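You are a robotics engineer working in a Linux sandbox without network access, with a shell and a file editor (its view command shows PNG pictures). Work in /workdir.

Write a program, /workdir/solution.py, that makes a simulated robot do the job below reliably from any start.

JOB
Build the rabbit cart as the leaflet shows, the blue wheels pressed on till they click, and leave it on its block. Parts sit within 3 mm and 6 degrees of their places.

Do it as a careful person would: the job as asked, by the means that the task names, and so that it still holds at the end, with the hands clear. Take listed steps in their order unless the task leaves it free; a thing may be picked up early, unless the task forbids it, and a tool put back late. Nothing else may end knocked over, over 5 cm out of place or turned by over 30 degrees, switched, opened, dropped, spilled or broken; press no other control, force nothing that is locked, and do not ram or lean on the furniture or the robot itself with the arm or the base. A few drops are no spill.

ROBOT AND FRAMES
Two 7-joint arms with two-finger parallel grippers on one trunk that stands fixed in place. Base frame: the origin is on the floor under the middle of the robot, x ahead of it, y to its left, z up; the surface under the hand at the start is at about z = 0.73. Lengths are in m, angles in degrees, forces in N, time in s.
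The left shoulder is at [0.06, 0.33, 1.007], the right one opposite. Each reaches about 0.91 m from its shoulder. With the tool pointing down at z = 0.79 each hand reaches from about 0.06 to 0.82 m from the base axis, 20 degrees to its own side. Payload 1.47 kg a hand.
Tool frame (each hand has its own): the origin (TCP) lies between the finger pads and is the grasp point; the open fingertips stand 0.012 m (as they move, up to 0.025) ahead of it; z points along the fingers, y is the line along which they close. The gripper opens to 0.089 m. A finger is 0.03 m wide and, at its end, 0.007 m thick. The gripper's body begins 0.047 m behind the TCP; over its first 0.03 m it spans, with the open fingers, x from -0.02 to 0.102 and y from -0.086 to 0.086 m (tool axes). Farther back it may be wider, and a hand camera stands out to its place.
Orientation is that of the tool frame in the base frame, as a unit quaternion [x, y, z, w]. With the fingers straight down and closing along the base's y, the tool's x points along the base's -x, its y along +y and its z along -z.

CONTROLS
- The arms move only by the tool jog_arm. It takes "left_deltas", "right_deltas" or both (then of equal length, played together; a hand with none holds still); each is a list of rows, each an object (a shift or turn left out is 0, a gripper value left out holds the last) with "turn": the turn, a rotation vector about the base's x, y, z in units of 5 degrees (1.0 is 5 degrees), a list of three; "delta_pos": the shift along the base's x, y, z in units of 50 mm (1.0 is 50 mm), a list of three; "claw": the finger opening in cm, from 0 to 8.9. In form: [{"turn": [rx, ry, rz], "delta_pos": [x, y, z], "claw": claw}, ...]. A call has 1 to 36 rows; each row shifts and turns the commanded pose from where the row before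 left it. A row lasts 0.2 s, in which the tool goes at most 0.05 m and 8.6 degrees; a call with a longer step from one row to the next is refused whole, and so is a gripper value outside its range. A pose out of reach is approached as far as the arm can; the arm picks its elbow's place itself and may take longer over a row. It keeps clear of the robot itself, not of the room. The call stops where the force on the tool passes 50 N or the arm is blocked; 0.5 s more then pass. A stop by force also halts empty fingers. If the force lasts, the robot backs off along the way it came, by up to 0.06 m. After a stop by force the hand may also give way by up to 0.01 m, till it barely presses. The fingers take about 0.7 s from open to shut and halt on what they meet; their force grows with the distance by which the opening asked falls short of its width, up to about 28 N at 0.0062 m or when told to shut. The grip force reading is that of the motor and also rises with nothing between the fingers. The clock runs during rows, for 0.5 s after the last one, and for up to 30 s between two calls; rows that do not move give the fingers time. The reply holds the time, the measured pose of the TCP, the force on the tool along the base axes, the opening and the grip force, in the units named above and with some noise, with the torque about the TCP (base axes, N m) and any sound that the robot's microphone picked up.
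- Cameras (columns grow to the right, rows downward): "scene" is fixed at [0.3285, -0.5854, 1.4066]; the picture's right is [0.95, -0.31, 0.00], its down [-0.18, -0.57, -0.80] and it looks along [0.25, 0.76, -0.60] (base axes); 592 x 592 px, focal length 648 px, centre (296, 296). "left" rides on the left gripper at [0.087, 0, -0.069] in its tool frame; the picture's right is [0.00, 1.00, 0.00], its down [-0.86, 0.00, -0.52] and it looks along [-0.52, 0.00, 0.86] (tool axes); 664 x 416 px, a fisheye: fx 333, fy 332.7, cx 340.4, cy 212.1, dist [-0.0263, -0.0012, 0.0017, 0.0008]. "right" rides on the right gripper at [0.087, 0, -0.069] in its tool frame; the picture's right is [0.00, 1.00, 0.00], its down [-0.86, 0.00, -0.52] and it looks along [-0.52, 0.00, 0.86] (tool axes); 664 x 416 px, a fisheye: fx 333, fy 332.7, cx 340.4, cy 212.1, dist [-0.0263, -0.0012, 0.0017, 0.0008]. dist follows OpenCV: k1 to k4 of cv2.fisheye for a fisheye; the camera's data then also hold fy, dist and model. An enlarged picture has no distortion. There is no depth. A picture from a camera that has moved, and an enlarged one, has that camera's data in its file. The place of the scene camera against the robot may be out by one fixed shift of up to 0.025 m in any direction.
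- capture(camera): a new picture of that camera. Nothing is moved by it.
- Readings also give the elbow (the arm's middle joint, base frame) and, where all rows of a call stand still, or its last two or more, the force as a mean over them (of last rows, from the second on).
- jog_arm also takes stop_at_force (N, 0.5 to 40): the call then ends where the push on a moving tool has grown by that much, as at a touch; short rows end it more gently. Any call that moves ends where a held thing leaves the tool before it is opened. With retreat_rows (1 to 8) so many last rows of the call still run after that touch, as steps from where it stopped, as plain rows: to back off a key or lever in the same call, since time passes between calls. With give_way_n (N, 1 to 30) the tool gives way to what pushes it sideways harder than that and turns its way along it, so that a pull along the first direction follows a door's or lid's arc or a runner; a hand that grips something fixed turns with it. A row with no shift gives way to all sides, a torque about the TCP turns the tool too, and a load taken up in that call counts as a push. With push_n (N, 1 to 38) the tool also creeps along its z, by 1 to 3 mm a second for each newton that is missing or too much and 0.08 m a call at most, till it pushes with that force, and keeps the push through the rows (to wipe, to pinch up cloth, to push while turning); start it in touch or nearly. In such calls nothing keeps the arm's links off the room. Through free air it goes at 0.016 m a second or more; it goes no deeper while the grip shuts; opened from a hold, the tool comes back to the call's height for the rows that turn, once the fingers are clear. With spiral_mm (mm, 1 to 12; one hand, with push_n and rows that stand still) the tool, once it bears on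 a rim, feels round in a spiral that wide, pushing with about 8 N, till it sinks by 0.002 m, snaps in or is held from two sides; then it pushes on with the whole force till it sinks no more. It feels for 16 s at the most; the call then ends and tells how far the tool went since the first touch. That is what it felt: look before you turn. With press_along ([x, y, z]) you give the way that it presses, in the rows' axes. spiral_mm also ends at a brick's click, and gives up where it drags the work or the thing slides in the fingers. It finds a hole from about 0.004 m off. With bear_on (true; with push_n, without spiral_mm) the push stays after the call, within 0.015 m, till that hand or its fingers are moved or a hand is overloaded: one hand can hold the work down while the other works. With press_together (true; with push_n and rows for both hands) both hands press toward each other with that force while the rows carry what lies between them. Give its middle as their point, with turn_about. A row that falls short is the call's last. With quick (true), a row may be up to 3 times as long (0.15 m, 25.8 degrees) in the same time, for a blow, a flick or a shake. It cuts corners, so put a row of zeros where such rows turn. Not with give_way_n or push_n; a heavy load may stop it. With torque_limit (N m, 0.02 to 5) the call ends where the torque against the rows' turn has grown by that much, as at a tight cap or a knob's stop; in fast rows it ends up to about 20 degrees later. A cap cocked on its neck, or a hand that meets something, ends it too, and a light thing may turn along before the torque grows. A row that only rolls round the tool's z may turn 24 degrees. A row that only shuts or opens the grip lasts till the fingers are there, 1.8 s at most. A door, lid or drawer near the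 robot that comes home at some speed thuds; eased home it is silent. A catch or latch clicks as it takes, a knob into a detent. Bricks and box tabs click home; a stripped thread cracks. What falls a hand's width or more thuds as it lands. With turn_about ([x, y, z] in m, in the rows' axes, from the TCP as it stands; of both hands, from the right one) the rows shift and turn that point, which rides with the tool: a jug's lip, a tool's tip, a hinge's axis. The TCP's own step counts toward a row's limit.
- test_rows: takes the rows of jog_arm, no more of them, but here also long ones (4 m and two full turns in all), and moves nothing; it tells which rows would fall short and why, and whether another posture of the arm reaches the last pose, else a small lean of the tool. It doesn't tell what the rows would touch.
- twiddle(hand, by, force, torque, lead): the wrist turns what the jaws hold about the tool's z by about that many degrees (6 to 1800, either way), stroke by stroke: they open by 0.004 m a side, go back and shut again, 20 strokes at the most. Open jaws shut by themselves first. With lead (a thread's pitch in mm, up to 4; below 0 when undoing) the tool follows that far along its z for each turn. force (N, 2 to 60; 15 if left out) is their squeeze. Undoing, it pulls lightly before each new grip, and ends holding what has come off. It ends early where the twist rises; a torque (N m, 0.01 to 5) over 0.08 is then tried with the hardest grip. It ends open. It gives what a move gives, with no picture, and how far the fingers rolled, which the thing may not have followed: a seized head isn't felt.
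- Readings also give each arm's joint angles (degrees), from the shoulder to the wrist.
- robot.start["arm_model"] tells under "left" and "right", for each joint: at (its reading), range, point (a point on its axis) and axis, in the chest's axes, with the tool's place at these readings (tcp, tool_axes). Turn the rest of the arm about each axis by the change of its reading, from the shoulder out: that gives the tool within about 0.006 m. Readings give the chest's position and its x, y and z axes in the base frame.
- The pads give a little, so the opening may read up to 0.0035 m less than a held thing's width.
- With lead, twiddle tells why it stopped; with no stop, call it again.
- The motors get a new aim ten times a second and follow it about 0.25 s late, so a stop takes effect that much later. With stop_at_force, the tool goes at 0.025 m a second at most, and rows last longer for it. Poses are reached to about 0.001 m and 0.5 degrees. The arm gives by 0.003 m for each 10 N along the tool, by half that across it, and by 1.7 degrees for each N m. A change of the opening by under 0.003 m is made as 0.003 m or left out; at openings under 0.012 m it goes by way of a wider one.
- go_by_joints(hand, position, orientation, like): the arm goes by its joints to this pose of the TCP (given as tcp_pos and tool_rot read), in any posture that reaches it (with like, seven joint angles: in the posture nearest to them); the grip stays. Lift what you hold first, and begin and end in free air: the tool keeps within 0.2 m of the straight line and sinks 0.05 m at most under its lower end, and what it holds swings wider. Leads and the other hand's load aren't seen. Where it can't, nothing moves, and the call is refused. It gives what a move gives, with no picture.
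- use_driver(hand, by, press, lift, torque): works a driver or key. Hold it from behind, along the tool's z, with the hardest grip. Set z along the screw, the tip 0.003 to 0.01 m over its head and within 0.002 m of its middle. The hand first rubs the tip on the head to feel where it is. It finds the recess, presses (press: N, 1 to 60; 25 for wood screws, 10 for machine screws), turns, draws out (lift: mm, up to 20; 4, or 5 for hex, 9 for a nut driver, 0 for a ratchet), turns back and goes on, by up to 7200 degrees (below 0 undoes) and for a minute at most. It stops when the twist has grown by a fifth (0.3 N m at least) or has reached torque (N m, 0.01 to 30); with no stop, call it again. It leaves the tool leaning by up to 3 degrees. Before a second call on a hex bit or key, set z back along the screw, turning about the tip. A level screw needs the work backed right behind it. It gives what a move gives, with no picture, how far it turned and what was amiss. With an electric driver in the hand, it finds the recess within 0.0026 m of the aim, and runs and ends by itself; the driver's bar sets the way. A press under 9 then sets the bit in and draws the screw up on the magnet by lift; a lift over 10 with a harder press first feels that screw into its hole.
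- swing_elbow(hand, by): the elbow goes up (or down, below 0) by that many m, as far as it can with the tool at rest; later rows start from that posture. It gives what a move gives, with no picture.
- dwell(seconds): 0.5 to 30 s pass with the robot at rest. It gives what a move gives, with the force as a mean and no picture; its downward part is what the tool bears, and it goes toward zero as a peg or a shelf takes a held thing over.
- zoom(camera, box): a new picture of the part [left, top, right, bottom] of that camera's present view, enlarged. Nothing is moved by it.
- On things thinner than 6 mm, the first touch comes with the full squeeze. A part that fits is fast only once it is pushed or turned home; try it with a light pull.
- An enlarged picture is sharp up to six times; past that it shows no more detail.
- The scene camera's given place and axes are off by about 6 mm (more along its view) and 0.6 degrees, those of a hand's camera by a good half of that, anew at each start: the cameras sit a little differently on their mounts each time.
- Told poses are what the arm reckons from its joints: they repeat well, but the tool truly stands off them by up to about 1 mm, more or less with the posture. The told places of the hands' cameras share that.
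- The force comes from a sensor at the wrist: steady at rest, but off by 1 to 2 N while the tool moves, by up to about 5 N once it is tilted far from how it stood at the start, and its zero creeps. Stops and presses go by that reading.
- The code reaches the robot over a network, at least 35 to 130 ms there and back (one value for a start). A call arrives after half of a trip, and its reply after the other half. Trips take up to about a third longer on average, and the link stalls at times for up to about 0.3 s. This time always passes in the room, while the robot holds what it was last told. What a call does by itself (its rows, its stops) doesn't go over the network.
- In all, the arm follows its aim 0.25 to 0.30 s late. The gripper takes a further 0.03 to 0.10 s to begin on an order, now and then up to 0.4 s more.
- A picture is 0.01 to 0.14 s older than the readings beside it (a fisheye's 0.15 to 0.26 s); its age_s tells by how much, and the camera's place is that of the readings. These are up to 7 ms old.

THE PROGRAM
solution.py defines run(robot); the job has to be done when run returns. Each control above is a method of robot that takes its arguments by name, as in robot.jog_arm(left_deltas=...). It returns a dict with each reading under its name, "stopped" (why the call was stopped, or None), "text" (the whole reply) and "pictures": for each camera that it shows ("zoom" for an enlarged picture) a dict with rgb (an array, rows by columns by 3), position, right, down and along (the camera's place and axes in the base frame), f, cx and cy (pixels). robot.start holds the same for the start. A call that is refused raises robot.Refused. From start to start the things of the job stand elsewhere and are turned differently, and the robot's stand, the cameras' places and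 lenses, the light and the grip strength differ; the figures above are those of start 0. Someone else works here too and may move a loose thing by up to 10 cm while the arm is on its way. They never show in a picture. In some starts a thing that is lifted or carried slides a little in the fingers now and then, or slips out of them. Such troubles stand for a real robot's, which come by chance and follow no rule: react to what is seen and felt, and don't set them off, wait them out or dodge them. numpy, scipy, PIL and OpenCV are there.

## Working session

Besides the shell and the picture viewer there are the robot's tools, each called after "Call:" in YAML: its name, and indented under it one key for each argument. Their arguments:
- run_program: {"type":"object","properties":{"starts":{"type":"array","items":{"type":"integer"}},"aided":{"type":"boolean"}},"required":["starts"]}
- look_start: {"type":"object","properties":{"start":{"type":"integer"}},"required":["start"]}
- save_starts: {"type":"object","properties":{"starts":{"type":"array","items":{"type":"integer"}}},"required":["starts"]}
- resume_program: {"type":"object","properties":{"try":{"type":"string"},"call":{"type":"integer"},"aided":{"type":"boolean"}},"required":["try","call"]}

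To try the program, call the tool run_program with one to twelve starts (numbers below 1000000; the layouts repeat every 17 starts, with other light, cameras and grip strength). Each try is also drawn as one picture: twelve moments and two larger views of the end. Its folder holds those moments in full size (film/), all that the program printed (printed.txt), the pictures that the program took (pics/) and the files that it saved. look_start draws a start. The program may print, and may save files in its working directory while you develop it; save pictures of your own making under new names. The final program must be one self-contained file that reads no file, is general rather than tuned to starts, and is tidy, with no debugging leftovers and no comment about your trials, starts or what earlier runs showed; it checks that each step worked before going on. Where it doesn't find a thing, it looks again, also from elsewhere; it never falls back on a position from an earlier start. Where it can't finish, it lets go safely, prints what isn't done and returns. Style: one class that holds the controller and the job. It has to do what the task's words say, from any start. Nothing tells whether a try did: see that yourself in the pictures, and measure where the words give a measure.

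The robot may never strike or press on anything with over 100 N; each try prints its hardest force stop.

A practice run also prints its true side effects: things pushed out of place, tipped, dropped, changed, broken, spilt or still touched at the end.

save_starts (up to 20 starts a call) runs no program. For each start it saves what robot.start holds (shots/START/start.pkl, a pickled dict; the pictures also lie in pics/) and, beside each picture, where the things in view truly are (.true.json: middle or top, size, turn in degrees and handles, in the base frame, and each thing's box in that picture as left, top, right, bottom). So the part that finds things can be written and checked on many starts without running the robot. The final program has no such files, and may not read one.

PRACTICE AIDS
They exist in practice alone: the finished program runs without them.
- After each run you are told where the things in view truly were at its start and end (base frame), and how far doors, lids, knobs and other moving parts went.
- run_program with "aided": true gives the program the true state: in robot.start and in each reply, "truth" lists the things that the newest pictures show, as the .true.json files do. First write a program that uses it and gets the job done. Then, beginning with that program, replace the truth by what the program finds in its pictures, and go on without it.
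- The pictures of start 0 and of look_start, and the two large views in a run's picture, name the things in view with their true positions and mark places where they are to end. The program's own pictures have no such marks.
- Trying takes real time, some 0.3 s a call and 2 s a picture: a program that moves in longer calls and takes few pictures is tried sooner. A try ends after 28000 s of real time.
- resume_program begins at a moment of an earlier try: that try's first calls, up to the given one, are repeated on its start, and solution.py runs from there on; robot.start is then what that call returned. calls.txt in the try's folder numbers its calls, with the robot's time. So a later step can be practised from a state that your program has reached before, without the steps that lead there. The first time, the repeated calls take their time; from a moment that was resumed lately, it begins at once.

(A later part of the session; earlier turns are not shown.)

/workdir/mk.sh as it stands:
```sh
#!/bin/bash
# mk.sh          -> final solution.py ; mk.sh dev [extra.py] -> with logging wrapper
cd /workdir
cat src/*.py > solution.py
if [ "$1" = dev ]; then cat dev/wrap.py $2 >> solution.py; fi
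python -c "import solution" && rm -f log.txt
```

```bash
cd /workdir && sed -n 1,360p src/4_job.py
```

```text
# ---------------------------------------------------------------- controller and job

SIDE = {"left": 1, "right": -1}
OTHER = {"left": "right", "right": "left"}
REST_JOINTS = {"left": [-15, 35, 0, 85, -40, 70, 90], "right": [15, 35, 0, 85, 40, 70, -90]}
BOARD_HEIGHT = 0.75
NARROW = 14
WIDE = 0.4
SPRING_BACK = 1.7 * MM
ATTEMPTS = 14
REPEATS = 4

# Wide views of the left hand (the right one's mirror them): heading, lean, position, centre and size of the view.
OUTLOOKS = [(-90, 50, (-0.05, 0.33, 0.18), (0, 0.08), 0.6), (-90, 18, (-0.04, 0.23, 0.2), (0, 0.14), 0.46)]
FURTHER_OUTLOOKS = [(-90, 0, (-0.03, 0.35, 0.24), (0, 0.3), 0.55), (-20, 20, (-0.17, 0.14, 0.22), (0.02, 0.1), 0.5),
                    (-90, 25, (-0.15, 0.15, 0.22), (-0.08, 0.02), 0.45), (-90, 30, (0.08, 0.2, 0.2), (0.08, 0.04), 0.45)]


class CartBuilder:
    """Drives the two arms and builds the cart. A step that goes wrong raises RuntimeError and is tried again."""

    def __init__(self, robot):
        self.robot = robot
        self.state = dict(robot.start)
        self.to_board = {hand: frame(origin=(0, 0, -BOARD_HEIGHT)) for hand in HANDS}
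        self.mount = {hand: np.eye(4) for hand in HANDS}
        self.cast = {hand: np.zeros(2) for hand in HANDS}
        self.lens = {}
        for hand in HANDS:
            picture = robot.start["pictures"][hand]
            self.lens[hand] = Record(camera=inverse(self.told(hand)) @ camera_of(picture), f=picture["f"],
                                     middle=np.array([picture["cx"], picture["cy"]]),
                                     size=np.array(picture["rgb"].shape[1::-1]))
        self.fixtures = [thing("board", np.eye(4)), thing("leaflet", np.eye(4))]
        self.parts = []
        self.body = self.block = self.held = None
        self.clicked = set()

    # ------------------------------------------------------------ readings

    def call(self, control, **arguments):
        reply = getattr(self.robot, control)(**arguments)
        self.state.update(reply)
        if self.held:
            self.held.part.pose = self.tool(self.held.hand) @ self.held.grip
            if self.width(self.held.hand) < self.held.width - 4 or "left the tool" in (reply["stopped"] or ""):
                kind, self.held = self.held.part.kind, None
                raise RuntimeError(f"the {kind} slipped out of the fingers")
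        return reply

    def told(self, hand):
        return frame(Rotation.from_quat(self.state[f"{hand}_tool_rot"]).as_matrix(), self.state[f"{hand}_tcp_pos"])

    def tool(self, hand):
        return self.to_board[hand] @ self.told(hand)

    def width(self, hand):
        return self.state[f"{hand}_width"] / MM

    def force(self, hand):
        return self.to_board[hand][:3, :3] @ self.state[f"{hand}_force"]

    def shoulder(self, hand):
        return mapped(self.to_board[hand], np.add(self.state["chest position"], (0.06, 0.33 * SIDE[hand], 0)))

    def bearing(self, hand):
        x, y, _ = -self.shoulder(hand)
        return np.degrees(np.arctan2(y, x))

    def things(self, without=None):
        return [item for item in self.fixtures + self.parts if item is not without]

    # ------------------------------------------------------------ moves

    def row(self, hand, shift, rotation=(0, 0, 0)):
        to_base = self.to_board[hand][:3, :3].T
        return {"delta_pos": (to_base @ shift / 0.05).tolist(), "turn": (to_base @ rotation / 5).tolist()}

    def rows(self, hand, waypoints, step, degrees):
        poses = [self.tool(hand)]
        for waypoint in waypoints:
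            poses += between(poses[-1], waypoint, self.bearing(hand), step, degrees)
        return [self.row(hand, b[:3, 3] - a[:3, 3], turn_between(a, b)) for a, b in zip(poses, poses[1:])]

    def move(self, hand, *waypoints, step=0.03, **options):
        """Goes through poses in straight lines; tells whether it got through without a stop."""
        rows = self.rows(hand, waypoints, step, 7) + [{}, {}]
        return not any(self.call("jog_arm", **{f"{hand}_deltas": rows[k:k + 36]}, **options)["stopped"]
                       for k in range(0, len(rows), 36))

    def feel(self, hand, goal, force=4):
        """Goes slowly, and stops at a touch."""
        return self.move(hand, goal, step=4 * MM, stop_at_force=force)

    def settle(self, hand, goal, tip=(0, 0, 0), tolerance=0.6):
        """Corrects the pose till a point of the tool is within `tolerance` mm of where the goal has it.

        The arm's aim moves in steps of about a millimetre, so smaller errors are taken up by turning.
        """
        for _ in range(8):
            tool = self.tool(hand)
            rotation = turn_between(tool, goal)
            rotation *= abs(rotation) > 0.9
            lever = tool[:3, :3] @ tip
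            shift = mapped(goal, tip) - mapped(tool, tip) - np.cross(np.radians(rotation), lever)
            miss = shift * (abs(shift) / MM > tolerance)
            if not rotation.any() and not miss.any():
                return
            if np.linalg.norm(shift) > 0.03 or np.linalg.norm(rotation) > 8:
                raise RuntimeError(f"the {hand} hand did not get where it was sent")
            if not rotation.any() and abs(miss).max() < 0.7 * MM and np.linalg.norm(lever) > 0.04:
                shift, rotation = np.zeros(3), np.degrees(np.cross(lever, miss)) / (lever @ lever)
            self.call("jog_arm", **{f"{hand}_deltas": [self.row(hand, shift, rotation), {}, {}]})

    def claw(self, hand, width):
        self.call("jog_arm", **{f"{hand}_deltas": [{"claw": width / 10}, {}]})

    def reaches(self, hand, pose):
        """Whether the arm can follow to a pose from above, and a little beyond it."""
        beyond = shifted(pose, 0.02 * unit(pose[:3, 3] - self.shoulder(hand)))
        rows = self.rows(hand, [shifted(pose, 0.07 * Z), pose, beyond], 0.2, 30)
        return "fall short" not in self.robot.test_rows(**{f"{hand}_deltas": rows})["text"]

    def travel(self, hand, goal):
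        """Goes up, across and down to a pose, as low as keeps the hand and its load clear of everything."""
        load = self.held if self.held and self.held.hand == hand else None
        points, start = skin_of(self.things(load and load.part)), self.tool(hand)

        def clear(pose):
            if load:
                hull, carried = SHAPES[load.part.kind].hull, pose @ load.grip
                if mapped(carried, hull.corners)[:, 2].min() < 0.01 or touches([hull], carried, points, 0.016):
                    return False
            return hand_fits(pose, self.width(hand), points, 0.01)

        for level in np.arange(0, 0.24, 0.015):
            up, over = (shifted(pose, Z * max(level - pose[2, 3], 0)) for pose in (start, goal))
            if clear(up) and all(map(clear, between(up, over, self.bearing(hand), 0.015, 8)[::-1])):
                break
        lowered = over[2, 3] > goal[2, 3]
        if not (self.move(hand, up, over) and (not lowered or self.feel(hand, goal, 5))):
            raise RuntimeError(f"the {hand} hand met something on its way")
        if np.linalg.norm(self.tool(hand)[:3, 3] - goal[:3, 3]) > 3 * MM:
            self.settle(hand, goal)

    def take_posture(self, hand, pose):
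        told = inverse(self.to_board[hand]) @ pose
        self.call("go_by_joints", hand=hand, position=told[:3, 3].tolist(), like=REST_JOINTS[hand],
                  orientation=Rotation.from_matrix(told[:3, :3]).as_quat().tolist())

    def park(self, hand):
        """Takes a hand to its end of the board, from where it overlooks the mat."""
        pose = frame(tool_axes(-90 * SIDE[hand], 50), (-0.05, 0.33 * SIDE[hand], 0.18))
        if np.linalg.norm(self.tool(hand)[:3, 3] - pose[:3, 3]) > 0.02:
            try:
                self.travel(hand, pose)
            except RuntimeError:
                self.move(hand, shifted(self.tool(hand), 0.05 * Z))
            self.take_posture(hand, pose)
        if abs(self.width(hand) - NARROW) > 3:
            self.claw(hand, NARROW)

    # ------------------------------------------------------------ seeing

    def photograph(self, hand, pixel, half):
        lens, tool = self.lens[hand], self.tool(hand)
        half = np.minimum(half, lens.size / 2)
        pixel = np.clip(pixel, half, lens.size - half)
        picture = self.robot.zoom(camera=hand, box=[int(v) for v in (*(pixel - half), *(pixel + half))])
        picture = picture["pictures"]["zoom"]
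        in_tool = self.mount[hand] @ inverse(self.told(hand)) @ camera_of(picture)
        view = make_view(picture, tool @ in_tool, self.cast[hand])
        view.in_tool, self.cast[hand] = in_tool, view.cast
        view.hands = [Record(pieces=hand_pieces(round(self.width(name))), pose=self.tool(name)) for name in HANDS]
        return view

    def look(self, hand, centre, size, doubt=1.0):
        """An enlarged picture of the space round a point; the mat's grid tells where the hand truly is."""
        lens = self.lens[hand]
        local = mapped(inverse(self.tool(hand) @ lens.camera), centre)
        view = self.photograph(hand, lens.middle + lens.f * np.radians(angle_between(local, Z)) * unit(local[:2]),
                               lens.f * np.arctan(size / 2 / np.linalg.norm(local)))
        if size > WIDE:
            fit_camera(view, board_sightings, [0.016, 0.008, 0.004, 0.002], 3 * MM * doubt, 0.15 * doubt)
        view.located = fit_camera(view, grid_sightings, [3 * MM, 2 * MM, MM], doubt * MM, 0.15 * doubt)
        drift = (view.camera @ inverse(view.in_tool) - self.tool(hand))[:3, 3]
        self.to_board[hand] = shifted(self.to_board[hand], drift)
        view.hands[HANDS.index(hand)].pose = self.tool(hand)
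        if self.held:
            self.held.part.pose = self.tool(self.held.hand) @ self.held.grip
        return view

    def find_board(self, hand):
        """Sets the board's frame from the mat's outline in the hand's whole field of view."""
        lens = self.lens[hand]
        view = self.photograph(hand, lens.middle, lens.size)
        mask = cv2.morphologyEx(np.uint8(view.likeness["mat"] > 0.5), cv2.MORPH_OPEN, np.ones((5, 5), np.uint8))
        _, labels, stats, _ = cv2.connectedComponentsWithStats(mask)
        if len(stats) < 2:
            return False
        directions = rays(view, np.argwhere(labels == 1 + stats[1:, cv2.CC_STAT_AREA].argmax())[:, ::-1])
        points = view.camera[:3, 3] - directions * (view.camera[2, 3] / directions[:, 2:])
        (x, y), (across, along), angle = cv2.minAreaRect(np.float32(points[:, :2]))
        angle = (angle + 90 * (across > along) + 90) % 180 - 90
        view.camera = inverse(frame(turn(Z, angle), (x, y, 0))) @ view.camera
        view.hands = [Record(pieces=view.hands[HANDS.index(hand)].pieces, pose=view.camera @ inverse(view.in_tool))]
        if not fit_camera(view, board_sightings, [0.03, 0.015, 0.008, 0.004, 0.002], 0.02, 1):
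            return False
        self.align(hand, view.camera @ inverse(view.in_tool))
        return True

    def align(self, hand, tool):
        """Sets the board's frame, which is level, from where the tool is seen in it."""
        rotation = turn(Z, turn_between(self.told(hand), tool)[2])
        self.to_board[hand] = frame(rotation, tool[:3, 3] - rotation @ self.told(hand)[:3, 3])

    def calibrate(self, hand):
        """Works out how the camera sits on the hand from a picture that shows the fingers before the grid."""
        self.claw(hand, 40)
        for lean, x in ((45, 0.02), (35, 0.05), (52, 0.0)):
            self.move(hand, frame(tool_axes(-90 * SIDE[hand], lean), (x, 0.15 * SIDE[hand], 0.14)))
            self.look(hand, (0, 0.06 * SIDE[hand], 0), 0.45, 2.5)
            view = self.look(hand, mapped(self.tool(hand), 0.01 * Z), 0.1, 2.5)
            view.hands = []
            fingers = finger_pieces(self.width(hand), "dark")
            starts = [Record(pieces=fingers, pose=shifted(self.tool(hand), depth * view.camera[:3, 2]))
                      for depth in (0, 0.008, 0.016)]
            pose, agreement, _ = max((fit_thing(start, [view], self.fixtures, 10 * MM, 8 * MM, 0.3)
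                                      for start in starts), key=lambda fit: fit[1])
            if view.located and agreement > 0.52:
                self.align(hand, pose)
                self.mount[hand] = inverse(self.tool(hand)) @ view.camera @ inverse(view.in_tool)
                return
        raise RuntimeError(f"the {hand} camera does not show its fingers clearly")

    def set_up(self):
        """Brings the arms into their working posture, finds the board and calibrates the cameras."""
        for hand in sorted(HANDS, key=lambda name: SIDE[name] * self.told(name)[1, 3]):
            self.take_posture(hand, self.to_board[hand] @ frame(tool_axes(-90 * SIDE[hand], 40),
                                                                (0.5, 0.3 * SIDE[hand], 1.0)))
            self.claw(hand, NARROW)
        for hand in HANDS:
            for shift in ((0.05, 0, 0.06), (0.05, -0.08 * SIDE[hand], 0.03), (-0.1, 0.12 * SIDE[hand], 0.03), None):
                if self.find_board(hand):
                    break
                if shift is None:
                    raise RuntimeError("the board is not in sight")
                self.move(hand, shifted(self.tool(hand), shift))
        for hand in HANDS:
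            self.park(OTHER[hand])
            self.calibrate(hand)

    def overlook(self, hand, outlooks):
        """Wide pictures of the board from a hand, which then goes back to its end of it."""
        side, views = SIDE[hand], []
        for heading, lean, (x, y, z), (centre_x, centre_y), size in outlooks:
            self.move(hand, frame(tool_axes(heading * side, lean), (x, y * side, z)))
            views.append(self.look(hand, (centre_x, centre_y * side, 0), size))
        self.park(hand)
        return [view for view in views if view.located]

    def refit(self, part, views, reaches=(2, 6)):
        """Updates a part's pose from pictures; tells whether they show it about where it was."""
        axes, shift, tilt, fits = np.eye(3), np.ones(3), np.ones(3), []
        if self.held and self.held.part is part:
            axes, shift, tilt = self.tool(self.held.hand)[:3, :3], np.array([1, 0.15, 1]), np.array([0.2, 1, 0.2])
        for reach in reaches:
            fits.append(fit_thing(part, views, self.things(part), reach * MM, shift * reach * MM / 2, tilt * reach, axes))
            if fits[-1][1] > 0.75:
                break
        pose, agreement, tried = max(fits, key=lambda fit: fit[1])
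        if agreement < 0.55 or tried < 30:
            return False
        self.put(part, pose)
        return True

    def put(self, part, pose):
        part.pose = pose
        if self.held and self.held.part is part:
            self.held.grip = inverse(self.tool(self.held.hand)) @ pose

    def survey(self):
        """Brings the list of parts up to date; for those not found it looks again from elsewhere."""
        views = [view for hand in HANDS for view in self.overlook(hand, OUTLOOKS)]
        self.parts = [part for part in self.parts if self.refit(part, views)]
        if not self.search_parts(views):
            self.search_parts(views + [view for hand in HANDS for view in self.overlook(hand, FURTHER_OUTLOOKS)])
        if not self.of_kind("body"):
            raise RuntimeError("the body is not in sight")
        self.body = self.of_kind("body")[0]
        if self.block is None:
            self.block = holder_of(self.body)[0].pose

    def search_parts(self, views):
        """Searches the pictures for the parts that are missing from the list; tells whether it is full."""
        for kind in MARKS:
            while len(self.of_kind(kind)) < sum(place.kind == kind for place in PLACES):
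                pose = search(kind, views, self.things())
                if pose is None:
                    break
                self.parts.append(thing(kind, pose))
                self.fixtures += holder_of(self.parts[-1]) if self.block is None else []
        return len(self.parts) == len(PLACES)

    def of_kind(self, kind):
        return [part for part in self.parts if part.kind == kind]

    def watch(self, hands, part, centre, size):
        """Looks at a part and at the body from some hands."""
        views = [self.look(hand, centre, size) for hand in hands]
        if not self.refit(part, views):
            pose = search(part.kind, views, self.things(part), near=part.pose)
            if pose is None:
                raise RuntimeError(f"the {part.kind} is not where it was expected")
            self.put(part, pose)
        if part is not self.body and np.linalg.norm(middle(self.body) - centre) < 0.12:
            if not self.refit(self.body, views, (3, 10)):
                raise RuntimeError("the body is not where it was expected")

    # ------------------------------------------------------------ planning

    def target(self, place):
        """The pose of a place now: a blue wheel's follows its axle."""
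        if place.kind == "body":
            return self.block
        pose = self.body.pose @ place.pose
        if place.kind == "wheel":
            way = pose[:3, 2]
            pose = shifted(pose, way * ((self.axle_at(place).pose[:3, 3] - pose[:3, 3]) @ way - WHEEL_TRACK))
        return pose

    def before(self, place, gap):
        """The pose `gap` mm before a place, on the way into it."""
        pose = self.target(place)
        return shifted(pose, -gap * MM * pose[:3, :3] @ WAY_IN[place.kind])

    def axle_at(self, place):
        hole = mapped(self.body.pose, place.pose[:3, 3] * (1, 0, 1))
        return min(self.of_kind("axle"), key=lambda axle: np.linalg.norm(middle(axle) - hole))

    def entered(self, part, place):
        offset = offset_from(part, self.target(place))
        return part.kind == place.kind and -8 < offset.gap < place.entry - 1 and offset.miss < 6 and offset.angle < 25

    def occupant(self, place):
        return next((part for part in self.of_kind(place.kind) if self.entered(part, place)), None)

    def plan(self, hand, part, goal, style=None):
        """The best grasp that suits a part both where it lies and at a goal, or None."""
        options, others = grasps(part.kind), skin_of(self.things(part))
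        in_part = np.array([grasp.pose for grasp in options])
        ends = [rolls(part.kind, pose)[None] @ in_part[:, None] for pose in (part.pose, goal)]
        tips = np.array([[(x * MM, y * grasp.width * MM / 2, (finger_reach(grasp.width) - 2) * MM, 1)
                          for x in (-15, 15) for y in (-1, 1)] for grasp in options])
        facing, costs = turn(Z, self.bearing(hand))[:, 0], []
        for tools in ends:
            lean = np.degrees(np.arccos(np.clip(-tools[..., 2, 2], -1, 1)))
            forward = unit(tools[..., :3, 0] + tools[..., :3, 2] * tools[..., 2:3, 0]) @ facing
```

```bash
cd /workdir && sed -n 361,720p src/4_job.py
```

```text
            corners = np.einsum("grij,gkj->grki", tools[..., :3, :], tips)
            cost = (np.maximum(lean - 40, 0) / 12 + np.maximum(-forward - 0.3, 0) * 4 + (tools[..., 2, 0] < -0.1)
                    + np.maximum(-tools[..., :3, 2] @ facing - 0.2, 0) * 5)
            costs.append(np.where((lean < 72) & (forward > -0.9) & (corners[..., 2] > ground(corners)).all(-1),
                                  cost, np.inf))
        costs[0] += abs(ends[0][..., 2, 1]) * 8 + [[grasp.dislike] for grasp in options]
        for cost, tools, weight in zip(costs, ends, (0.005, 0.07)) if style is not None else ():
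            alike = np.einsum("grij,ij->gr", tools[..., :3, :3], style)
            cost += weight * np.degrees(np.arccos(np.clip((alike - 1) / 2, -1, 1)))
        points = [np.vstack([others, skin_of([thing(part.kind, pose)])]) for pose in (part.pose, goal)]
        checked, reached = set(), {}

        def usable(end, g, roll):
            grasp, tool = options[g], ends[end][g, roll]
            opening = grasp.width + 8 if end else grasp.opening
            if not (all(hand_fits(shifted(tool, lift * Z), opening, points[end], 0.8 * MM)
                        for lift in (0, 0.008, 0.016, 0.028, 0.04, 0.06))
                    and hand_fits(tool, grasp.width, others, 0.5 * MM)):
                return False
            if (end, grasp.key, roll) not in reached:
                reached[end, grasp.key, roll] = len(reached) < 60 and self.reaches(hand, tool)
            return reached[end, grasp.key, roll]

        while len(checked) < 4000:
            totals = costs[0].min(1) + costs[1].min(1)
            g = totals.argmin()
            if totals[g] > 30:
                break
            chosen = [cost[g].argmin() for cost in costs]
            for end, roll in enumerate(chosen):
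                if (end, g, roll) not in checked:
                    checked.add((end, g, roll))
                    if not usable(end, g, roll):
                        costs[end][g, roll] = np.inf
                        break
            else:
                return Record(part=part, hand=hand, grasp=options[g], cost=totals[g], goal=goal,
                              tool=ends[0][g, chosen[0]], axes=ends[1][g, chosen[1], :3, :3])
        return None

    def free_spots(self, hand, part):
        """Points on the hand's half of the mat, those with the most room first."""
        spots = np.array([(x, y * SIDE[hand]) for x in np.arange(-0.06, 0.07, 0.02) for y in np.arange(0.1, 0.21, 0.02)])
        points = skin_of(self.things(part)[1:])[::3]
        room = np.linalg.norm(points[None, :, :2] - spots[:, None], axis=2).min(1)
        return spots[np.argsort(-room)[[0, 6, 12]]]

    def handy_turns(self, hand, part):
        """Ways to lay a part down from which it can be taken better."""
        way = part.pose[:3, :3] @ WAY_IN[part.kind]
        yaw = np.degrees(np.arctan2(-way[0] * SIDE[hand], -way[1] * SIDE[hand]))
        standard = {"axle": [turn(X, 104.5)], "wheel": [turn(X, -90)], "carrot": [turn(X, 90)]}
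        return standard.get(part.kind, []) + [turn(Z, yaw) @ part.pose[:3, :3], part.pose[:3, :3]]

    # ------------------------------------------------------------ handling

    def pick(self, plan):
        """Takes hold of a part, after another look at it from close by."""
        hand, part, grasp = plan.hand, plan.part, plan.grasp
        self.claw(hand, grasp.opening)
        before = thing(part.kind, part.pose)
        self.travel(hand, shifted(plan.tool, 0.045 * Z))
        self.watch([hand], part, middle(part), 0.17)
        rotation = (swing(before.pose[:3, 2], part.pose[:3, 2]) if part.kind in ROUND
                    else part.pose[:3, :3] @ before.pose[:3, :3].T)
        moved = middle(part) - middle(before)
        if np.linalg.norm(moved) > 8 * MM or np.trace(rotation) < 1 + 2 * np.cos(np.radians(10)):
            raise RuntimeError(f"the {part.kind} has moved")
        pivot = plan.tool[:3, 3]
        tool = shifted(plan.tool, middle(part) + rotation @ (pivot - middle(before)) - pivot)
        self.move(hand, shifted(tool, 0.04 * Z))
        if not self.feel(hand, tool, 5) and self.tool(hand)[2, 3] > tool[2, 3] + 2 * MM:
            raise RuntimeError(f"the fingers met something above the {part.kind}")
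        self.settle(hand, tool)
        self.claw(hand, 0)
        if abs(self.width(hand) - grasp.width) > 3.5:
            self.claw(hand, grasp.opening)
            raise RuntimeError(f"the fingers did not close on the {part.kind} as planned")
        self.held = Record(hand=hand, part=part, grip=inverse(self.tool(hand)) @ part.pose,
                           width=self.width(hand), axes=plan.axes)

    def tool_for(self, pose):
        """The tool pose that brings the held part to a pose; a round part keeps its planned roll."""
        rotation = self.held.axes @ self.held.grip[:3, :3]
        rotation = swing(rotation[:, 2], pose[:3, 2]) @ rotation if self.held.part.kind in ROUND else pose[:3, :3]
        return frame(rotation, pose[:3, 3]) @ inverse(self.held.grip)

    def lift(self):
        hand, part = self.held.hand, self.held.part
        if not self.move(hand, shifted(self.tool(hand), 0.035 * Z), step=0.01):
            raise RuntimeError(f"the {part.kind} is caught")

    def let_go(self):
        hand, width, self.held = self.held.hand, self.held.width, None
        self.claw(hand, min(width + 9, 89))
        self.move(hand, shifted(self.tool(hand), 0.05 * Z), step=0.012)

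    def set_down(self, pose):
        hand, part = self.held.hand, self.held.part
        self.travel(hand, shifted(self.tool_for(pose), 0.015 * Z))
        self.watch([hand], part, middle(part), 0.16)
        self.move(hand, shifted(self.tool_for(pose), 0.01 * Z))
        self.feel(hand, self.tool_for(pose), 3)
        self.let_go()

    def put_aside(self):
        """Lays the held part on a free piece of the mat, unless it has entered its place."""
        hand, part = self.held.hand, self.held.part
        if not any(self.entered(part, place) for place in PLACES if place.kind == part.kind):
            points = skin_of(self.things(part))
            self.held.axes = self.tool(hand)[:3, :3]
            poses = [resting(part.kind, rotation, spot) for rotation in self.handy_turns(hand, part)[::-1]
                     for spot in self.free_spots(hand, part)]
            for pose in poses:
                if hand_fits(self.tool_for(pose), self.held.width + 9, points, MM):
                    return self.set_down(pose)
        return self.let_go()

    def line_up(self, place, hands, gap, bias):
        """Moves and looks in turns till the held part stands in line, `gap` mm before its place."""
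        hand, part = self.held.hand, self.held.part
        for turns in range(5):
            pose = shifted(self.before(place, gap), bias)
            miss = (mapped(pose, TIP[part.kind]) - mapped(part.pose, TIP[part.kind])) / MM
            if (abs(miss) < np.add(place.play, 0.1 * turns)).all() and offset_from(part, pose).angle < 1.8:
                return
            goal = self.tool_for(pose)
            if not self.feel(hand, goal):
                return
            self.settle(hand, goal, mapped(self.held.grip, TIP[part.kind]), place.play)
            self.watch_entry(place, hands)

    def watch_entry(self, place, hands):
        part = self.held.part
        self.watch(hands, part, (2 * middle(part) + mapped(self.target(place), SHAPES[part.kind].centre)) / 3, 0.2)

    def insert(self, place, hands):
        """Guides the held part into its place stage by stage, and backs off where it does not go in."""
        hand, part = self.held.hand, self.held.part
        if self.entered(part, place):
            self.watch_entry(place, hands)
            gap = offset_from(part, self.target(place)).gap
            stages = place.stages[sum(stage > gap for stage in place.stages[1:-1]):]
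        else:
            self.lift()
            self.travel(hand, shifted(self.tool_for(self.before(place, place.stages[0])), 0.014 * Z))
            self.watch_entry(place, hands)
            stages = place.stages[1:]
        stage = misses = 0
        while stage + 1 < len(stages):
            pose = self.target(place)
            way = pose[:3, :3] @ WAY_IN[part.kind]
            if not hand_fits(self.tool_for(self.before(place, stages[-1])), self.held.width, skin_of([self.body]), -MM):
                raise RuntimeError(f"the {part.kind} has slid too far in the fingers")
            sideways = ((0, 0), (0, 1), (0, -1), (1, 0), (-1, 0), (0, 2), (0, -2))[misses]
            self.line_up(place, hands, stages[stage], pose[:3, :2] @ sideways * 1.5 * place.play * MM)
            gap = offset_from(part, self.target(place)).gap
            self.feel(hand, shifted(self.tool(hand), (gap - stages[stage + 1]) * MM * way), 3)
            self.watch_entry(place, hands)
            if offset_from(part, self.target(place)).gap < stages[stage + 1] + 2.5:
                stage += 1
                continue
            misses += 1
            gap = offset_from(part, pose).gap
            self.move(hand, shifted(self.tool(hand), min(gap - stages[stage], -3) * MM * way), step=4 * MM)
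            if misses == 7:
                raise RuntimeError(f"the {part.kind} does not go in")
            self.watch_entry(place, hands)
        self.let_go()

    # ------------------------------------------------------------ pressing a wheel on

    def touch_cap(self, hand, wheel, push=0.0):
        """Sets the shut fingertips against the middle of a wheel's cap; gives the point of them that touches."""
        way, lean = self.body.pose[:3, 1] * -SIDE[hand], 45
        nose = np.array([12.6 + 4 * np.cos(np.radians(lean)), 0, finger_reach(0) - 4 + 4 * np.sin(np.radians(lean))]) * MM
        self.claw(hand, 0)

        def pose(gap, pitch):
            axes = self.body.pose[:3, :3] @ turn(Y, -pitch) @ tool_axes(-90 * SIDE[hand], lean)
            return frame(axes, wheel.pose[:3, 3] - (6 * MM + gap) * way - axes @ nose)

        pitch = next((pitch for pitch in (0, 10, 20, 30) if self.reaches(hand, pose(0, pitch))), 30)
        self.travel(hand, pose(0.02, pitch))
        self.watch([hand], wheel, wheel.pose[:3, 3] + 0.02 * way, 0.2)
        self.move(hand, pose(4 * MM, pitch), step=0.01)
        self.settle(hand, pose(4 * MM, pitch), nose)
        self.feel(hand, pose(-push, pitch), 3)
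        return nose

    def press(self, noses, shifts):
        """Squeezes an axle and its blue wheel between both hands' fingertips; tells whether it clicked.

        The arms bend under the load, so each step also steers the fingertips, which are to end `shifts` away.
        """
        way = {hand: self.body.pose[:3, 1] * -SIDE[hand] for hand in HANDS}
        goal = {hand: mapped(self.tool(hand), noses[hand]) + shifts[hand] + SPRING_BACK * self.to_board[hand][:3, 0]
                for hand in HANDS}
        zero = {hand: self.force(hand) for hand in HANDS}

        def errors():
            return {hand: goal[hand] - mapped(self.tool(hand), noses[hand]) for hand in HANDS}

        def step(push):
            error, rows = errors(), {}
            for hand in HANDS:
                lacking = push + (self.force(hand) - zero[hand]) @ way[hand]
                advance = np.clip(0.6 * lacking, -4, 2.5) * MM + 0.35 * (error[OTHER[hand]] - error[hand]) @ way[hand]
                rows[f"{hand}_deltas"] = [self.row(hand, 0.7 * error[hand] + advance * way[hand]), {}, {}]
            return self.call("jog_arm", **rows)

        for push in range(2, 42, 2):
            reply = step(push)
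            clicked = "snap" in reply.get("heard", "")
            if clicked or reply["stopped"] or sum(errors()[hand] @ way[hand] for hand in HANDS) < -0.012:
                break
        for push in [*range(push - 4, 3, -3), 3, 3, 3, 2]:
            step(push)
        self.call("jog_arm", **{f"{hand}_deltas": [self.row(hand, -4 * MM * way[hand])] * 4 + [{}] for hand in HANDS})
        return clicked

    # ------------------------------------------------------------ the job

    def choose(self, place):
        """A plan that brings a part into its place; a part that lies awkwardly is first laid down better."""
        taken = [self.occupant(other) for other in PLACES[:PLACES.index(place)] if other.kind == place.kind]
        for _ in range(4):
            loose = [part for part in self.of_kind(place.kind) if not any(part is other for other in taken)]
            loose = [part for part in loose if self.entered(part, place)] or loose
            if not loose:
                raise RuntimeError(f"no {place.kind} is in sight")
            goal, style = self.before(place, place.stages[-1]), self.body.pose[:3, :3] @ tool_axes(*place.style)
            plans = [self.plan(place.hand, part, goal, style) for part in loose
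                     if middle(part)[1] * SIDE[place.hand] > -0.06]
            if any(plans):
                return min(filter(None, plans), key=lambda plan: plan.cost)
            if not any(self.lay_better(part, place.hand) for part in loose):
                break
        raise RuntimeError(f"the {place.kind} lies where it cannot be gripped")

    def lay_better(self, part, taker):
        """Moves a part to where, and turns it to how, the taking hand can grip it; tells whether it could."""
        for hand in sorted(HANDS, key=lambda name: -middle(part)[1] * SIDE[name]):
            for rotation in self.handy_turns(taker, part):
                plan = self.plan(hand, part, resting(part.kind, rotation, self.free_spots(taker, part)[0]))
                if plan:
                    self.park(OTHER[hand])
                    self.pick(plan)
                    self.lift()
                    self.set_down(plan.goal)
                    self.watch([hand], part, middle(part), 0.2)
                    self.park(hand)
                    return True
        return False

    def fit_part(self, place):
        """Puts a part in; for those that go in from above, the other hand's camera helps."""
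        other, hands = OTHER[place.hand], [place.hand] if place.kind == "axle" else HANDS
        if other in hands:
            self.travel(other, frame(tool_axes(-90 * SIDE[other], 60),
                                     self.block[:3, 3] + (-0.03, 0.16 * SIDE[other], 0.11)))
        else:
            self.park(other)
        plan = self.choose(place)
        self.pick(plan)
        self.insert(place, hands)
        self.watch(hands, plan.part, middle(plan.part), 0.2)

    def mount_wheel(self, place):
        """Backs the axle with the left hand, slides a blue wheel on with the right, and presses it home."""
        axle, wheel, plan = self.axle_at(place), self.occupant(place), None
        if wheel is None or offset_from(wheel, self.target(place)).gap > 7:
            plan = self.choose(place)
            wheel = plan.part
        along, across = self.body.pose[:3, :2].T
        stand_off = (axle.pose[:3, 3] - self.body.pose[:3, 3]) @ across - WHEEL_TRACK / 2
        noses = {"left": self.touch_cap("left", axle, stand_off)}
        self.watch(["left"], axle, middle(axle) + 0.03 * across, 0.2)
        if plan:
            self.pick(plan)
            self.insert(place, ["right"])
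        noses["right"] = self.touch_cap("right", wheel)
        shifts = {}
        for hand, part in (("left", axle), ("right", wheel)):
            seat = (place.pose[0, 3], SIDE[hand] * WHEEL_TRACK / 2, place.pose[2, 3])
            home = mapped(self.block, seat)
            shifts[hand] = ((home - mapped(self.body.pose, seat)) @ along * along
                            + (home - part.pose[:3, 3]) @ across * across)
        if self.press(noses, shifts):
            self.clicked.add(place.name)
        for hand, part in (("left", axle), ("right", wheel)):
            part.pose = shifted(part.pose, shifts[hand])
            self.watch([hand], part, part.pose[:3, 3] - 0.02 * SIDE[hand] * across, 0.2)

    def done(self, place):
        part = self.occupant(place) if self.body and (place.kind != "wheel" or self.of_kind("axle")) else None
        if part is None:
            return False
        offset = offset_from(part, self.target(place))
        if place.kind == "wheel":
            return offset.gap < (1.5 if place.name in self.clicked else 0.4) and offset.miss < 2.5
        return offset.gap < (7 if place.kind == "axle" else 2.5) and offset.miss < 2.8 and offset.angle < 5.5

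    def undone(self):
        return [place for place in PLACES if not self.done(place)]

    def make_safe(self):
        """Empties the hands and takes them clear of the cart."""
        with suppress(RuntimeError, self.robot.Refused):
            if self.held:
                self.put_aside()
        with suppress(RuntimeError, self.robot.Refused):
            if self.held:
                self.let_go()
        for hand in HANDS:
            with suppress(RuntimeError, self.robot.Refused):
                self.park(hand)

    def build(self):
        """Works through the leaflet; after a mishap, and at the end, the whole board is looked over again."""
        self.set_up()
        troubles = Counter()
        for _ in range(ATTEMPTS):
            try:
                self.make_safe()
                self.survey()
                if not self.undone():
                    return
                for place in PLACES:
                    if not self.done(place):
                        (self.mount_wheel if place.kind == "wheel" else self.fit_part)(place)
                        if not self.done(place):
                            raise RuntimeError(f"{place.name} is not in place yet")
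            except (RuntimeError, self.robot.Refused) as trouble:
                print(f"Mishap: {trouble}.")
                troubles[str(trouble)] += 1
                if troubles[str(trouble)] == REPEATS:
                    break
        self.make_safe()


def run(robot):
    builder = CartBuilder(robot)
    try:
        builder.build()
    except (RuntimeError, robot.Refused) as trouble:
        print(f"Stopped: {trouble}.")
    missing = [place.name for place in builder.undone()]
    print("Not done: " + ", ".join(missing) + "." if missing else "The rabbit cart is built.")
```

```bash
cd /workdir && cat dev/wrap.py dev/ed.py dev/sv.py dev/x1.py; ls runs | tail -5; ls runs/$(ls runs | tail -1)
```

```text
# ================= development wrapper (not part of the final program)
import pickle, time, traceback, copy
np.set_printoptions(precision=1, suppress=True, linewidth=220)
LOG = open('log.txt', 'w'); DEPTH = [0]; B = [None]; VIEWS = []
def L(*a): print('%6.1f' % B[0].state['clock'] + ' ' * DEPTH[0], *a, file=LOG, flush=True)
def short(a):
    if isinstance(a, Record): return getattr(a, 'name', None) or getattr(a, 'kind', None) or ('plan %s %s cost %.1f' % (a.part.kind, a.grasp.key, a.cost) + ' pad %s tool %s %s -> %s' % (inverse(a.grasp.pose)[:3, 3] * 1000, a.tool[:3, 3] * 1000, hl(a.tool), hl(frame(a.axes))) if hasattr(a, 'grasp') else 'rec')
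    if isinstance(a, np.ndarray) and a.shape == (4, 4): return '%s%s' % (a[:3, 3] * 1000, hl(a))
    if isinstance(a, np.ndarray): return str(a * 1000) if a.ndim == 1 else 'M'
    if isinstance(a, list) and a and isinstance(a[0], Record): return '%dviews' % len(a)
    if isinstance(a, float): return '%.3g' % a
    if isinstance(a, dict): return 'dict'
    return str(a)
def hl(p):
    l, h = heading_of(p, 0); return '(h%.0f l%.0f,%.0f)' % (h, *np.degrees(l[:2]))
def trace(name, after=None, enter=True):
    f = getattr(CartBuilder, name)
    def g(self, *a, **k):
        if enter: L(name, *map(short, a))
        DEPTH[0] += 1; t0 = time.process_time()
        try: r = f(self, *a, **k)
        except RuntimeError as e: L('!!', name, e); raise
        finally: DEPTH[0] -= 1
        if after: L('=' + name, *after(self, r, *a), '%.1fs' % (time.process_time() - t0))
        return r
    setattr(CartBuilder, name, g)
def ps(p): return '%s %s z%s x%s' % (p.kind, p.pose[:3, 3] * 1000, np.degrees(p.pose[:3, 2]), np.degrees(p.pose[:3, 0]) if p.kind not in ROUND else '')
def err(s, h, g): return 'e', (s.tool(h) - g)[:3, 3] * 1000, turn_between(g, s.tool(h)), 'F', s.force(h), s.state['stopped'] or ''
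for n in 'set_up fit_part mount_wheel choose lay_better pick lift insert let_go set_down put_aside touch_cap park make_safe'.split(): trace(n)
trace('travel', lambda s, r, h, g: (h, short(g), *err(s, h, g)), False)
trace('feel', lambda s, r, h, g, *a: (r, *err(s, h, g)), False)
trace('settle', lambda s, r, h, g, *a: err(s, h, g), False)
trace('claw', lambda s, r, h, w: (h, w, s.width(h)), False)
trace('plan', lambda s, r, h, p, *a: (p.kind, short(r)), False)
trace('find_board', lambda s, r, h: (h, r, inverse(s.to_board[h])[:3, 3] * 1000, turn_between(s.to_board[h], np.eye(4))[2].round(2)), False)
trace('calibrate', lambda s, r, h: (h, inverse(s.to_board[h])[:3, 3] * 1000, turn_between(s.to_board[h], np.eye(4))[2].round(2), 'mount', (s.mount[h] @ s.lens[h].camera - s.lens[h].camera)[:3, 3] * 1000), False)
trace('survey', lambda s, r: ['\n        ' + ps(p) for p in s.parts], False)
trace('line_up', lambda s, r, pl, *a: (a[1], {k: round(float(v), 2) for k, v in vars(offset_from(s.held.part, s.target(pl))).items()}), False)
trace('watch_entry', lambda s, r, pl, h: ({k: round(float(v), 2) for k, v in vars(offset_from(s.held.part, s.target(pl))).items()}, 'grip', s.held.grip[:3, 3] * 1000, np.degrees(s.held.grip[:3, 2]), ps(s.body)), False)
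trace('press', lambda s, r, *a: (r,))
_fit = fit_thing; INS = [0]
def fit_thing(item, views, others, reach, *a):
    r = _fit(item, views, others, reach, *a)
    if not INS[0]: L('fit', getattr(item, 'kind', 'fingers'), 'agree %.2f/%d' % r[1:], 'd', (r[0] - item.pose)[:3, 3] * 1000, turn_between(item.pose, r[0]))
    return r
_search = search
def search(kind, views, known, near=None):
    INS[0] = 1; t0 = time.process_time(); r = _search(kind, views, known, near); INS[0] = 0
    L('search', kind, 'near' if near is not None else '', None if r is None else ps(thing(kind, r)), '%.1fs' % (time.process_time() - t0)); return r
_look = CartBuilder.look
def look(self, hand, *a):
    t = self.to_board[hand]; v = _look(self, hand, *a)
    L('look#%d' % len(VIEWS), hand, 'f%d' % v.f, 'located' if v.located else 'UNLOCATED', (self.to_board[hand] - t)[:3, 3] * 1000)
    VIEWS.append(dict(jpg=cv2.imencode('.png', v.raw)[1], f=v.f, middle=v.middle, camera=v.camera, cast=v.cast, hands=[(self.width(h), self.tool(h)) for h in HANDS], things=[(t.kind, t.pose) for t in self.things()], hand=hand))
    return v
CartBuilder.look = look
_mv = make_view
def make_view(picture, *a):
    v = _mv(picture, *a); v.raw = picture['rgb']; return v
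_call = CartBuilder.call; NCALL = [0]
LIMIT = [1700]; T0 = time.time()
def call(self, control, **k):
    if time.time() - T0 > LIMIT[0]: raise TimeoutError('dev limit')
    r = _call(self, control, **k)
    if r.get('heard'): L('HEARD', r['heard'])
    if r['stopped']: L('stopped:', r['stopped'])
    if 'left_deltas' in k and 'right_deltas' in k: L('both', *[x for h in HANDS for x in (self.tool(h)[:3, 3] * 1000, self.force(h))])
    return r
CartBuilder.call = call
_reaches = CartBuilder.reaches
def reaches(self, hand, pose):
    if time.time() - T0 > LIMIT[0]: raise TimeoutError('dev limit')
    f = self.robot.test_rows; got = []
    self.robot = Record(test_rows=lambda **k: (got.append(f(**k)), got[-1])[1], real=self.robot)
    try: r = _reaches(self, hand, pose)
    finally: self.robot = self.robot.real
    if not r: L('unreachable', short(pose), got[0]['text'][:200].replace('\n', ' '))
    return r
CartBuilder.reaches = reaches
_init = CartBuilder.__init__
def init(self, robot): _init(self, robot); B[0] = self
CartBuilder.__init__ = init
ATTEMPTS = 6
_run = run
def run(robot):
    try: _run(robot)
    except Exception: traceback.print_exc(file=LOG); print(traceback.format_exc()[-600:])
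    finally: pickle.dump(VIEWS, open('views.pkl', 'wb')); LOG.close(); print('clock', B[0].state['clock'], 'cpu %.0f' % time.process_time(), 'wall %.0f' % (time.time() - T0), 'looks', len(VIEWS))
class Ed:
    def __init__(s,p): s.p=p; s.s=open(p).read()
    def __enter__(s): return s
    def __exit__(s,t,*a):
        if t is None: open(s.p,'w').write(s.s)
    def sub(s,a,b):
        assert s.s.count(a)==1,(s.s.count(a),a); s.s=s.s.replace(a,b)
    def span(s,start,end,new):
        assert s.s.count(start)==1,(s.s.count(start),start); i=s.s.index(start); j=s.s.index(end,i); s.s=s.s[:i]+new+s.s[j:]
G,V,P,J,W=['/workdir/'+n for n in ('src/1_geometry.py','src/2_vision.py','src/3_plans.py','src/4_job.py','dev/wrap.py')]
"""sv.py run n n n ... : draws logged views with the known things' outlines"""
exec(open('/workdir/dev/vt.py').read())
import glob
def views(run):
    return pickle.load(open(glob.glob(f'/workdir/runs/{run}*/views.pkl')[0],'rb'))
def mkview(d):
    rgb=cv2.imdecode(d['jpg'],1); v=make_view(dict(rgb=rgb,f=d['f'],cx=d['middle'][0]+.5,cy=d['middle'][1]+.5),d['camera'],d['cast']); v.raw=rgb
    v.hands=[Record(pieces=hand_pieces(round(w)),pose=p) for w,p in d['hands']]; v.things=[thing(k,p) for k,p in d['things']]; return v
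if __name__=='__main__':
    D=views(sys.argv[1]); ims=[]
    for n in sys.argv[2:]:
        raw=n.endswith('r'); n=int(n.rstrip('r')); v=mkview(D[n])
        after=[thing(k,p) for k,p in D[min(n+1,len(D)-1) if n>=0 else n]['things']]
        im=v.raw.copy() if raw else draw(v,[t for t in v.things if t.kind in MARKS],v.things)
        cv2.putText(im,str(n),(5,25),0,.8,(255,255,0),2); ims.append(im)
    mosaic(ims,min(3,len(ims)) if len(ims)<7 else 4,size=None if len(ims)<3 else 560 if len(ims)<7 else 440)
def run(robot):
    b = CartBuilder(robot)
    for hand in ('right', 'left'):
        b.take_posture(hand, b.to_board[hand] @ frame(tool_axes(-90 * SIDE[hand], 40), (0.5, 0.3 * SIDE[hand], 1.0)))
    for p, h, l in [((.51, .3, .033), -90, 40), ((.95, .1, .033), -90, 40), ((.55, .2, .033), 175, 30)]:
        pose = frame(tool_axes(h, l), p)
        rows = b.rows('left', [shifted(pose, 0.07 * Z), pose], 0.2, 30); t = time.time()
        r = robot.test_rows(left_deltas=rows); print(len(rows), time.time() - t, r)
019_start0
020_start0
021_start1
021_start2
021_start8
calls.txt
film
film.png
log.txt
pics
printed.txt
solution.py
views.pkl
```

```bash
cd /workdir && ./mk.sh dev
```

```text
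(no output)
```

Call:
run_program:
  starts: [1,3,6,10,12,14]

```text
start 1: the program ran to its end; ended at 496 s after 360 calls; force stops 0; side effects: none; picture: runs/022_start1/film.png
truly, at the start (base frame, m): red wheel axle middle [0.51, 0.105, 0.775], turned 90.0 degrees; wooden carrot middle [0.6, -0.34, 0.787], turned -90.0 degrees; red wheel axle middle [0.51, -0.04, 0.775], turned 90.0 degrees; wooden carrot middle [0.675, -0.34, 0.787], turned -90.0 degrees; rabbit driver middle [0.511, -0.295, 0.796], turned -90.0 degrees; blue wheel middle [0.51, -0.161, 0.775], turned -64.0 degrees; blue wheel middle [0.51, -0.226, 0.775], turned -64.0 degrees; cart body middle [0.66, -0.1, 0.798], turned -90.0 degrees; cart board middle [0.615, -0.1, 0.757], turned -90.0 degrees
truly, at the end (base frame, m): red wheel axle middle [0.617, -0.097, 0.78], turned -171.0 degrees; wooden carrot middle [0.7, -0.114, 0.833], turned -80.0 degrees; red wheel axle middle [0.707, -0.098, 0.78], turned -172.0 degrees; wooden carrot middle [0.7, -0.085, 0.833], turned -90.0 degrees; rabbit driver middle [0.633, -0.099, 0.846], turned -90.0 degrees; blue wheel middle [0.707, -0.144, 0.78], turned -180.0 degrees; blue wheel middle [0.617, -0.143, 0.78], turned -180.0 degrees; cart body middle [0.662, -0.099, 0.798], turned -90.0 degrees; cart board middle [0.615, -0.1, 0.757], turned -90.0 degrees
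The rabbit cart is built.
clock 495.7 cpu 96 wall 924 looks 94

start 3: the program ran to its end; ended at 478 s after 324 calls; force stops 0; side effects: none; picture: runs/022_start3/film.png
truly, at the start (base frame, m): red wheel axle middle [0.56, 0.255, 0.775], turned 90.0 degrees; wooden carrot middle [0.65, -0.19, 0.787], turned -90.0 degrees; red wheel axle middle [0.56, 0.11, 0.775], turned 90.0 degrees; wooden carrot middle [0.725, -0.19, 0.787], turned -90.0 degrees; rabbit driver middle [0.561, -0.145, 0.796], turned -90.0 degrees; blue wheel middle [0.56, -0.011, 0.775], turned -64.0 degrees; blue wheel middle [0.56, -0.076, 0.775], turned -64.0 degrees
truly, at the end (base frame, m): red wheel axle middle [0.666, 0.052, 0.78], turned -172.0 degrees; wooden carrot middle [0.749, 0.035, 0.833], turned -80.0 degrees; red wheel axle middle [0.756, 0.051, 0.78], turned -173.0 degrees; wooden carrot middle [0.749, 0.065, 0.833], turned -91.0 degrees; rabbit driver middle [0.681, 0.051, 0.846], turned -91.0 degrees; blue wheel middle [0.756, 0.005, 0.78], turned 0.0 degrees; blue wheel middle [0.666, 0.006, 0.78], turned 179.0 degrees; cart body middle [0.71, 0.05, 0.798], turned -90.0 degrees; cart board middle [0.665, 0.05, 0.757], turned -90.0 degrees
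The rabbit cart is built.
clock 478.1 cpu 82 wall 809 looks 74

start 6: the program ran to its end; ended at 571 s after 441 calls; force stops 0; side effects: none; picture: runs/022_start6/film.png
truly, at the start (base frame, m): red wheel axle middle [0.61, 0.205, 0.775], turned 90.0 degrees; wooden carrot middle [0.7, -0.24, 0.787], turned -90.0 degrees; red wheel axle middle [0.61, 0.06, 0.775], turned 90.0 degrees; wooden carrot middle [0.775, -0.24, 0.787], turned -90.0 degrees; rabbit driver middle [0.611, -0.195, 0.796], turned -90.0 degrees; blue wheel middle [0.61, -0.061, 0.775], turned -64.0 degrees; blue wheel middle [0.61, -0.126, 0.775], turned -64.0 degrees
truly, at the end (base frame, m): red wheel axle middle [0.715, 0.002, 0.78], turned -170.0 degrees; wooden carrot middle [0.798, 0.015, 0.833], turned -110.0 degrees; red wheel axle middle [0.805, 0.002, 0.78], turned 0.0 degrees; wooden carrot middle [0.798, -0.015, 0.833], turned -80.0 degrees; rabbit driver middle [0.731, 0.0, 0.846], turned -90.0 degrees; blue wheel middle [0.804, -0.044, 0.78], turned 0.0 degrees; blue wheel middle [0.716, -0.044, 0.78], turned 0.0 degrees; cart body middle [0.76, 0.0, 0.798], turned -90.0 degrees; cart board middle [0.715, 0.0, 0.757], turned -90.0 degrees
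Mishap: the axle is not where it was expected.
The rabbit cart is built.
clock 570.9 cpu 106 wall 1055 looks 97

start 10: the program ran to its end; ended at 782 s after 529 calls; force stops 0; side effects: none; picture: runs/022_start10/film.png
truly, at the start (base frame, m): red wheel axle middle [0.41, 0.105, 0.775], turned 90.0 degrees; wooden carrot middle [0.5, -0.34, 0.787], turned -90.0 degrees; red wheel axle middle [0.41, -0.04, 0.775], turned 90.0 degrees; wooden carrot middle [0.575, -0.34, 0.787], turned -90.0 degrees; rabbit driver middle [0.411, -0.295, 0.796], turned -90.0 degrees; blue wheel middle [0.41, -0.161, 0.775], turned -64.0 degrees; blue wheel middle [0.41, -0.226, 0.775], turned -64.0 degrees; cart body middle [0.56, -0.1, 0.798], turned -90.0 degrees; cart board middle [0.515, -0.1, 0.757], turned -90.0 degrees
truly, at the end (base frame, m): red wheel axle middle [0.516, -0.098, 0.78], turned -173.0 degrees; wooden carrot middle [0.599, -0.115, 0.833], turned 76.0 degrees; red wheel axle middle [0.607, -0.1, 0.78], turned 178.0 degrees; wooden carrot middle [0.6, -0.085, 0.833], turned -101.0 degrees; rabbit driver middle [0.532, -0.1, 0.846], turned -90.0 degrees; blue wheel middle [0.606, -0.146, 0.78], turned 179.0 degrees; blue wheel middle [0.516, -0.144, 0.78], turned 180.0 degrees; cart body middle [0.561, -0.1, 0.798], turned -90.0 degrees; cart board middle [0.515, -0.1, 0.757], turned -90.0 degrees; cart leaflet middle [0.839, 0.002, 0.863], turned -80.0 degrees
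Mishap: the wheel is not where it was expected.
Mishap: the rear blue wheel is not in place yet.
Mishap: the carrot does not go in.
Mishap: the carrot slipped out of the fingers.
The rabbit cart is built.
clock 781.6 cpu 146 wall 1367 looks 144

start 12: the program ran to its end; ended at 739 s after 434 calls; force stops 1, the hardest at 50 N; side effects: none; picture: runs/022_start12/film.png
truly, at the start (base frame, m): red wheel axle middle [0.51, 0.255, 0.775], turned 90.0 degrees; wooden carrot middle [0.6, -0.19, 0.787], turned -90.0 degrees; red wheel axle middle [0.51, 0.11, 0.775], turned 90.0 degrees; wooden carrot middle [0.675, -0.19, 0.787], turned -90.0 degrees; rabbit driver middle [0.511, -0.145, 0.796], turned -90.0 degrees; blue wheel middle [0.51, -0.011, 0.775], turned -64.0 degrees; blue wheel middle [0.51, -0.076, 0.775], turned -64.0 degrees; cart body middle [0.66, 0.05, 0.798], turned -90.0 degrees; cart board middle [0.615, 0.05, 0.757], turned -90.0 degrees
truly, at the end (base frame, m): red wheel axle middle [0.571, 0.254, 0.774], turned 178.0 degrees; wooden carrot middle [0.601, -0.189, 0.787], turned -90.0 degrees; red wheel axle middle [0.661, 0.251, 0.775], turned 180.0 degrees; wooden carrot middle [0.676, -0.189, 0.787], turned -90.0 degrees; rabbit driver middle [0.512, -0.144, 0.796], turned -90.0 degrees; blue wheel middle [0.661, 0.205, 0.775], turned 180.0 degrees; blue wheel middle [0.557, 0.001, 0.76], turned 9.0 degrees; cart body middle [0.616, 0.253, 0.792], turned -90.0 degrees; cart board middle [0.615, 0.051, 0.757], turned -90.0 degrees; cart leaflet middle [0.926, 0.132, 0.863], turned -97.0 degrees
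Mishap: the axle is not where it was expected.
Mishap: the body has slid too far in the fingers.
Mishap: the fingers did not close on the body as planned.
Mishap: the fingers did not close on the body as planned.
Mishap: the fingers did not close on the body as planned.
Mishap: the fingers did not close on the body as planned.
Not done: the body on its block, the rear axle, the front axle, the rear blue wheel, the front blue wheel, the rabbit, the first carrot, the second carrot.
clock 739.0 cpu 162 wall 1139 looks 89

start 14: the program ran to its end; ended at 1095 s after 999 calls; force stops 0; side effects: none; picture: runs/022_start14/film.png
truly, at the start (base frame, m): red wheel axle middle [0.46, 0.155, 0.775], turned 90.0 degrees; wooden carrot middle [0.55, -0.29, 0.787], turned -90.0 degrees; red wheel axle middle [0.46, 0.01, 0.775], turned 90.0 degrees; wooden carrot middle [0.625, -0.29, 0.787], turned -90.0 degrees; rabbit driver middle [0.461, -0.245, 0.796], turned -90.0 degrees; blue wheel middle [0.46, -0.111, 0.775], turned -64.0 degrees; blue wheel middle [0.46, -0.176, 0.775], turned -64.0 degrees; cart body middle [0.61, -0.05, 0.798], turned -90.0 degrees; cart board middle [0.565, -0.05, 0.757], turned -90.0 degrees
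truly, at the end (base frame, m): red wheel axle middle [0.566, -0.046, 0.781], turned -90.0 degrees; wooden carrot middle [0.55, -0.29, 0.787], turned -90.0 degrees; red wheel axle middle [0.656, -0.049, 0.78], turned -143.0 degrees; wooden carrot middle [0.625, -0.29, 0.787], turned -90.0 degrees; rabbit driver middle [0.461, -0.245, 0.796], turned -90.0 degrees; blue wheel middle [0.656, -0.095, 0.78], turned 179.0 degrees; blue wheel middle [0.586, -0.189, 0.776], turned 0.0 degrees; cart body middle [0.611, -0.05, 0.798], turned -90.0 degrees; cart board middle [0.565, -0.05, 0.757], turned -90.0 degrees
Mishap: the wheel is not where it was expected.
Mishap: the rear blue wheel is not in place yet.
Mishap: the wheel lies where it cannot be gripped.
Mishap: the wheel lies where it cannot be gripped.
Mishap: the wheel lies where it cannot be gripped.
Mishap: the wheel lies where it cannot be gripped.
Not done: the rear blue wheel, the front blue wheel, the rabbit, the first carrot, the second carrot.
clock 1095.0 cpu 336 wall 1678 looks 106
```

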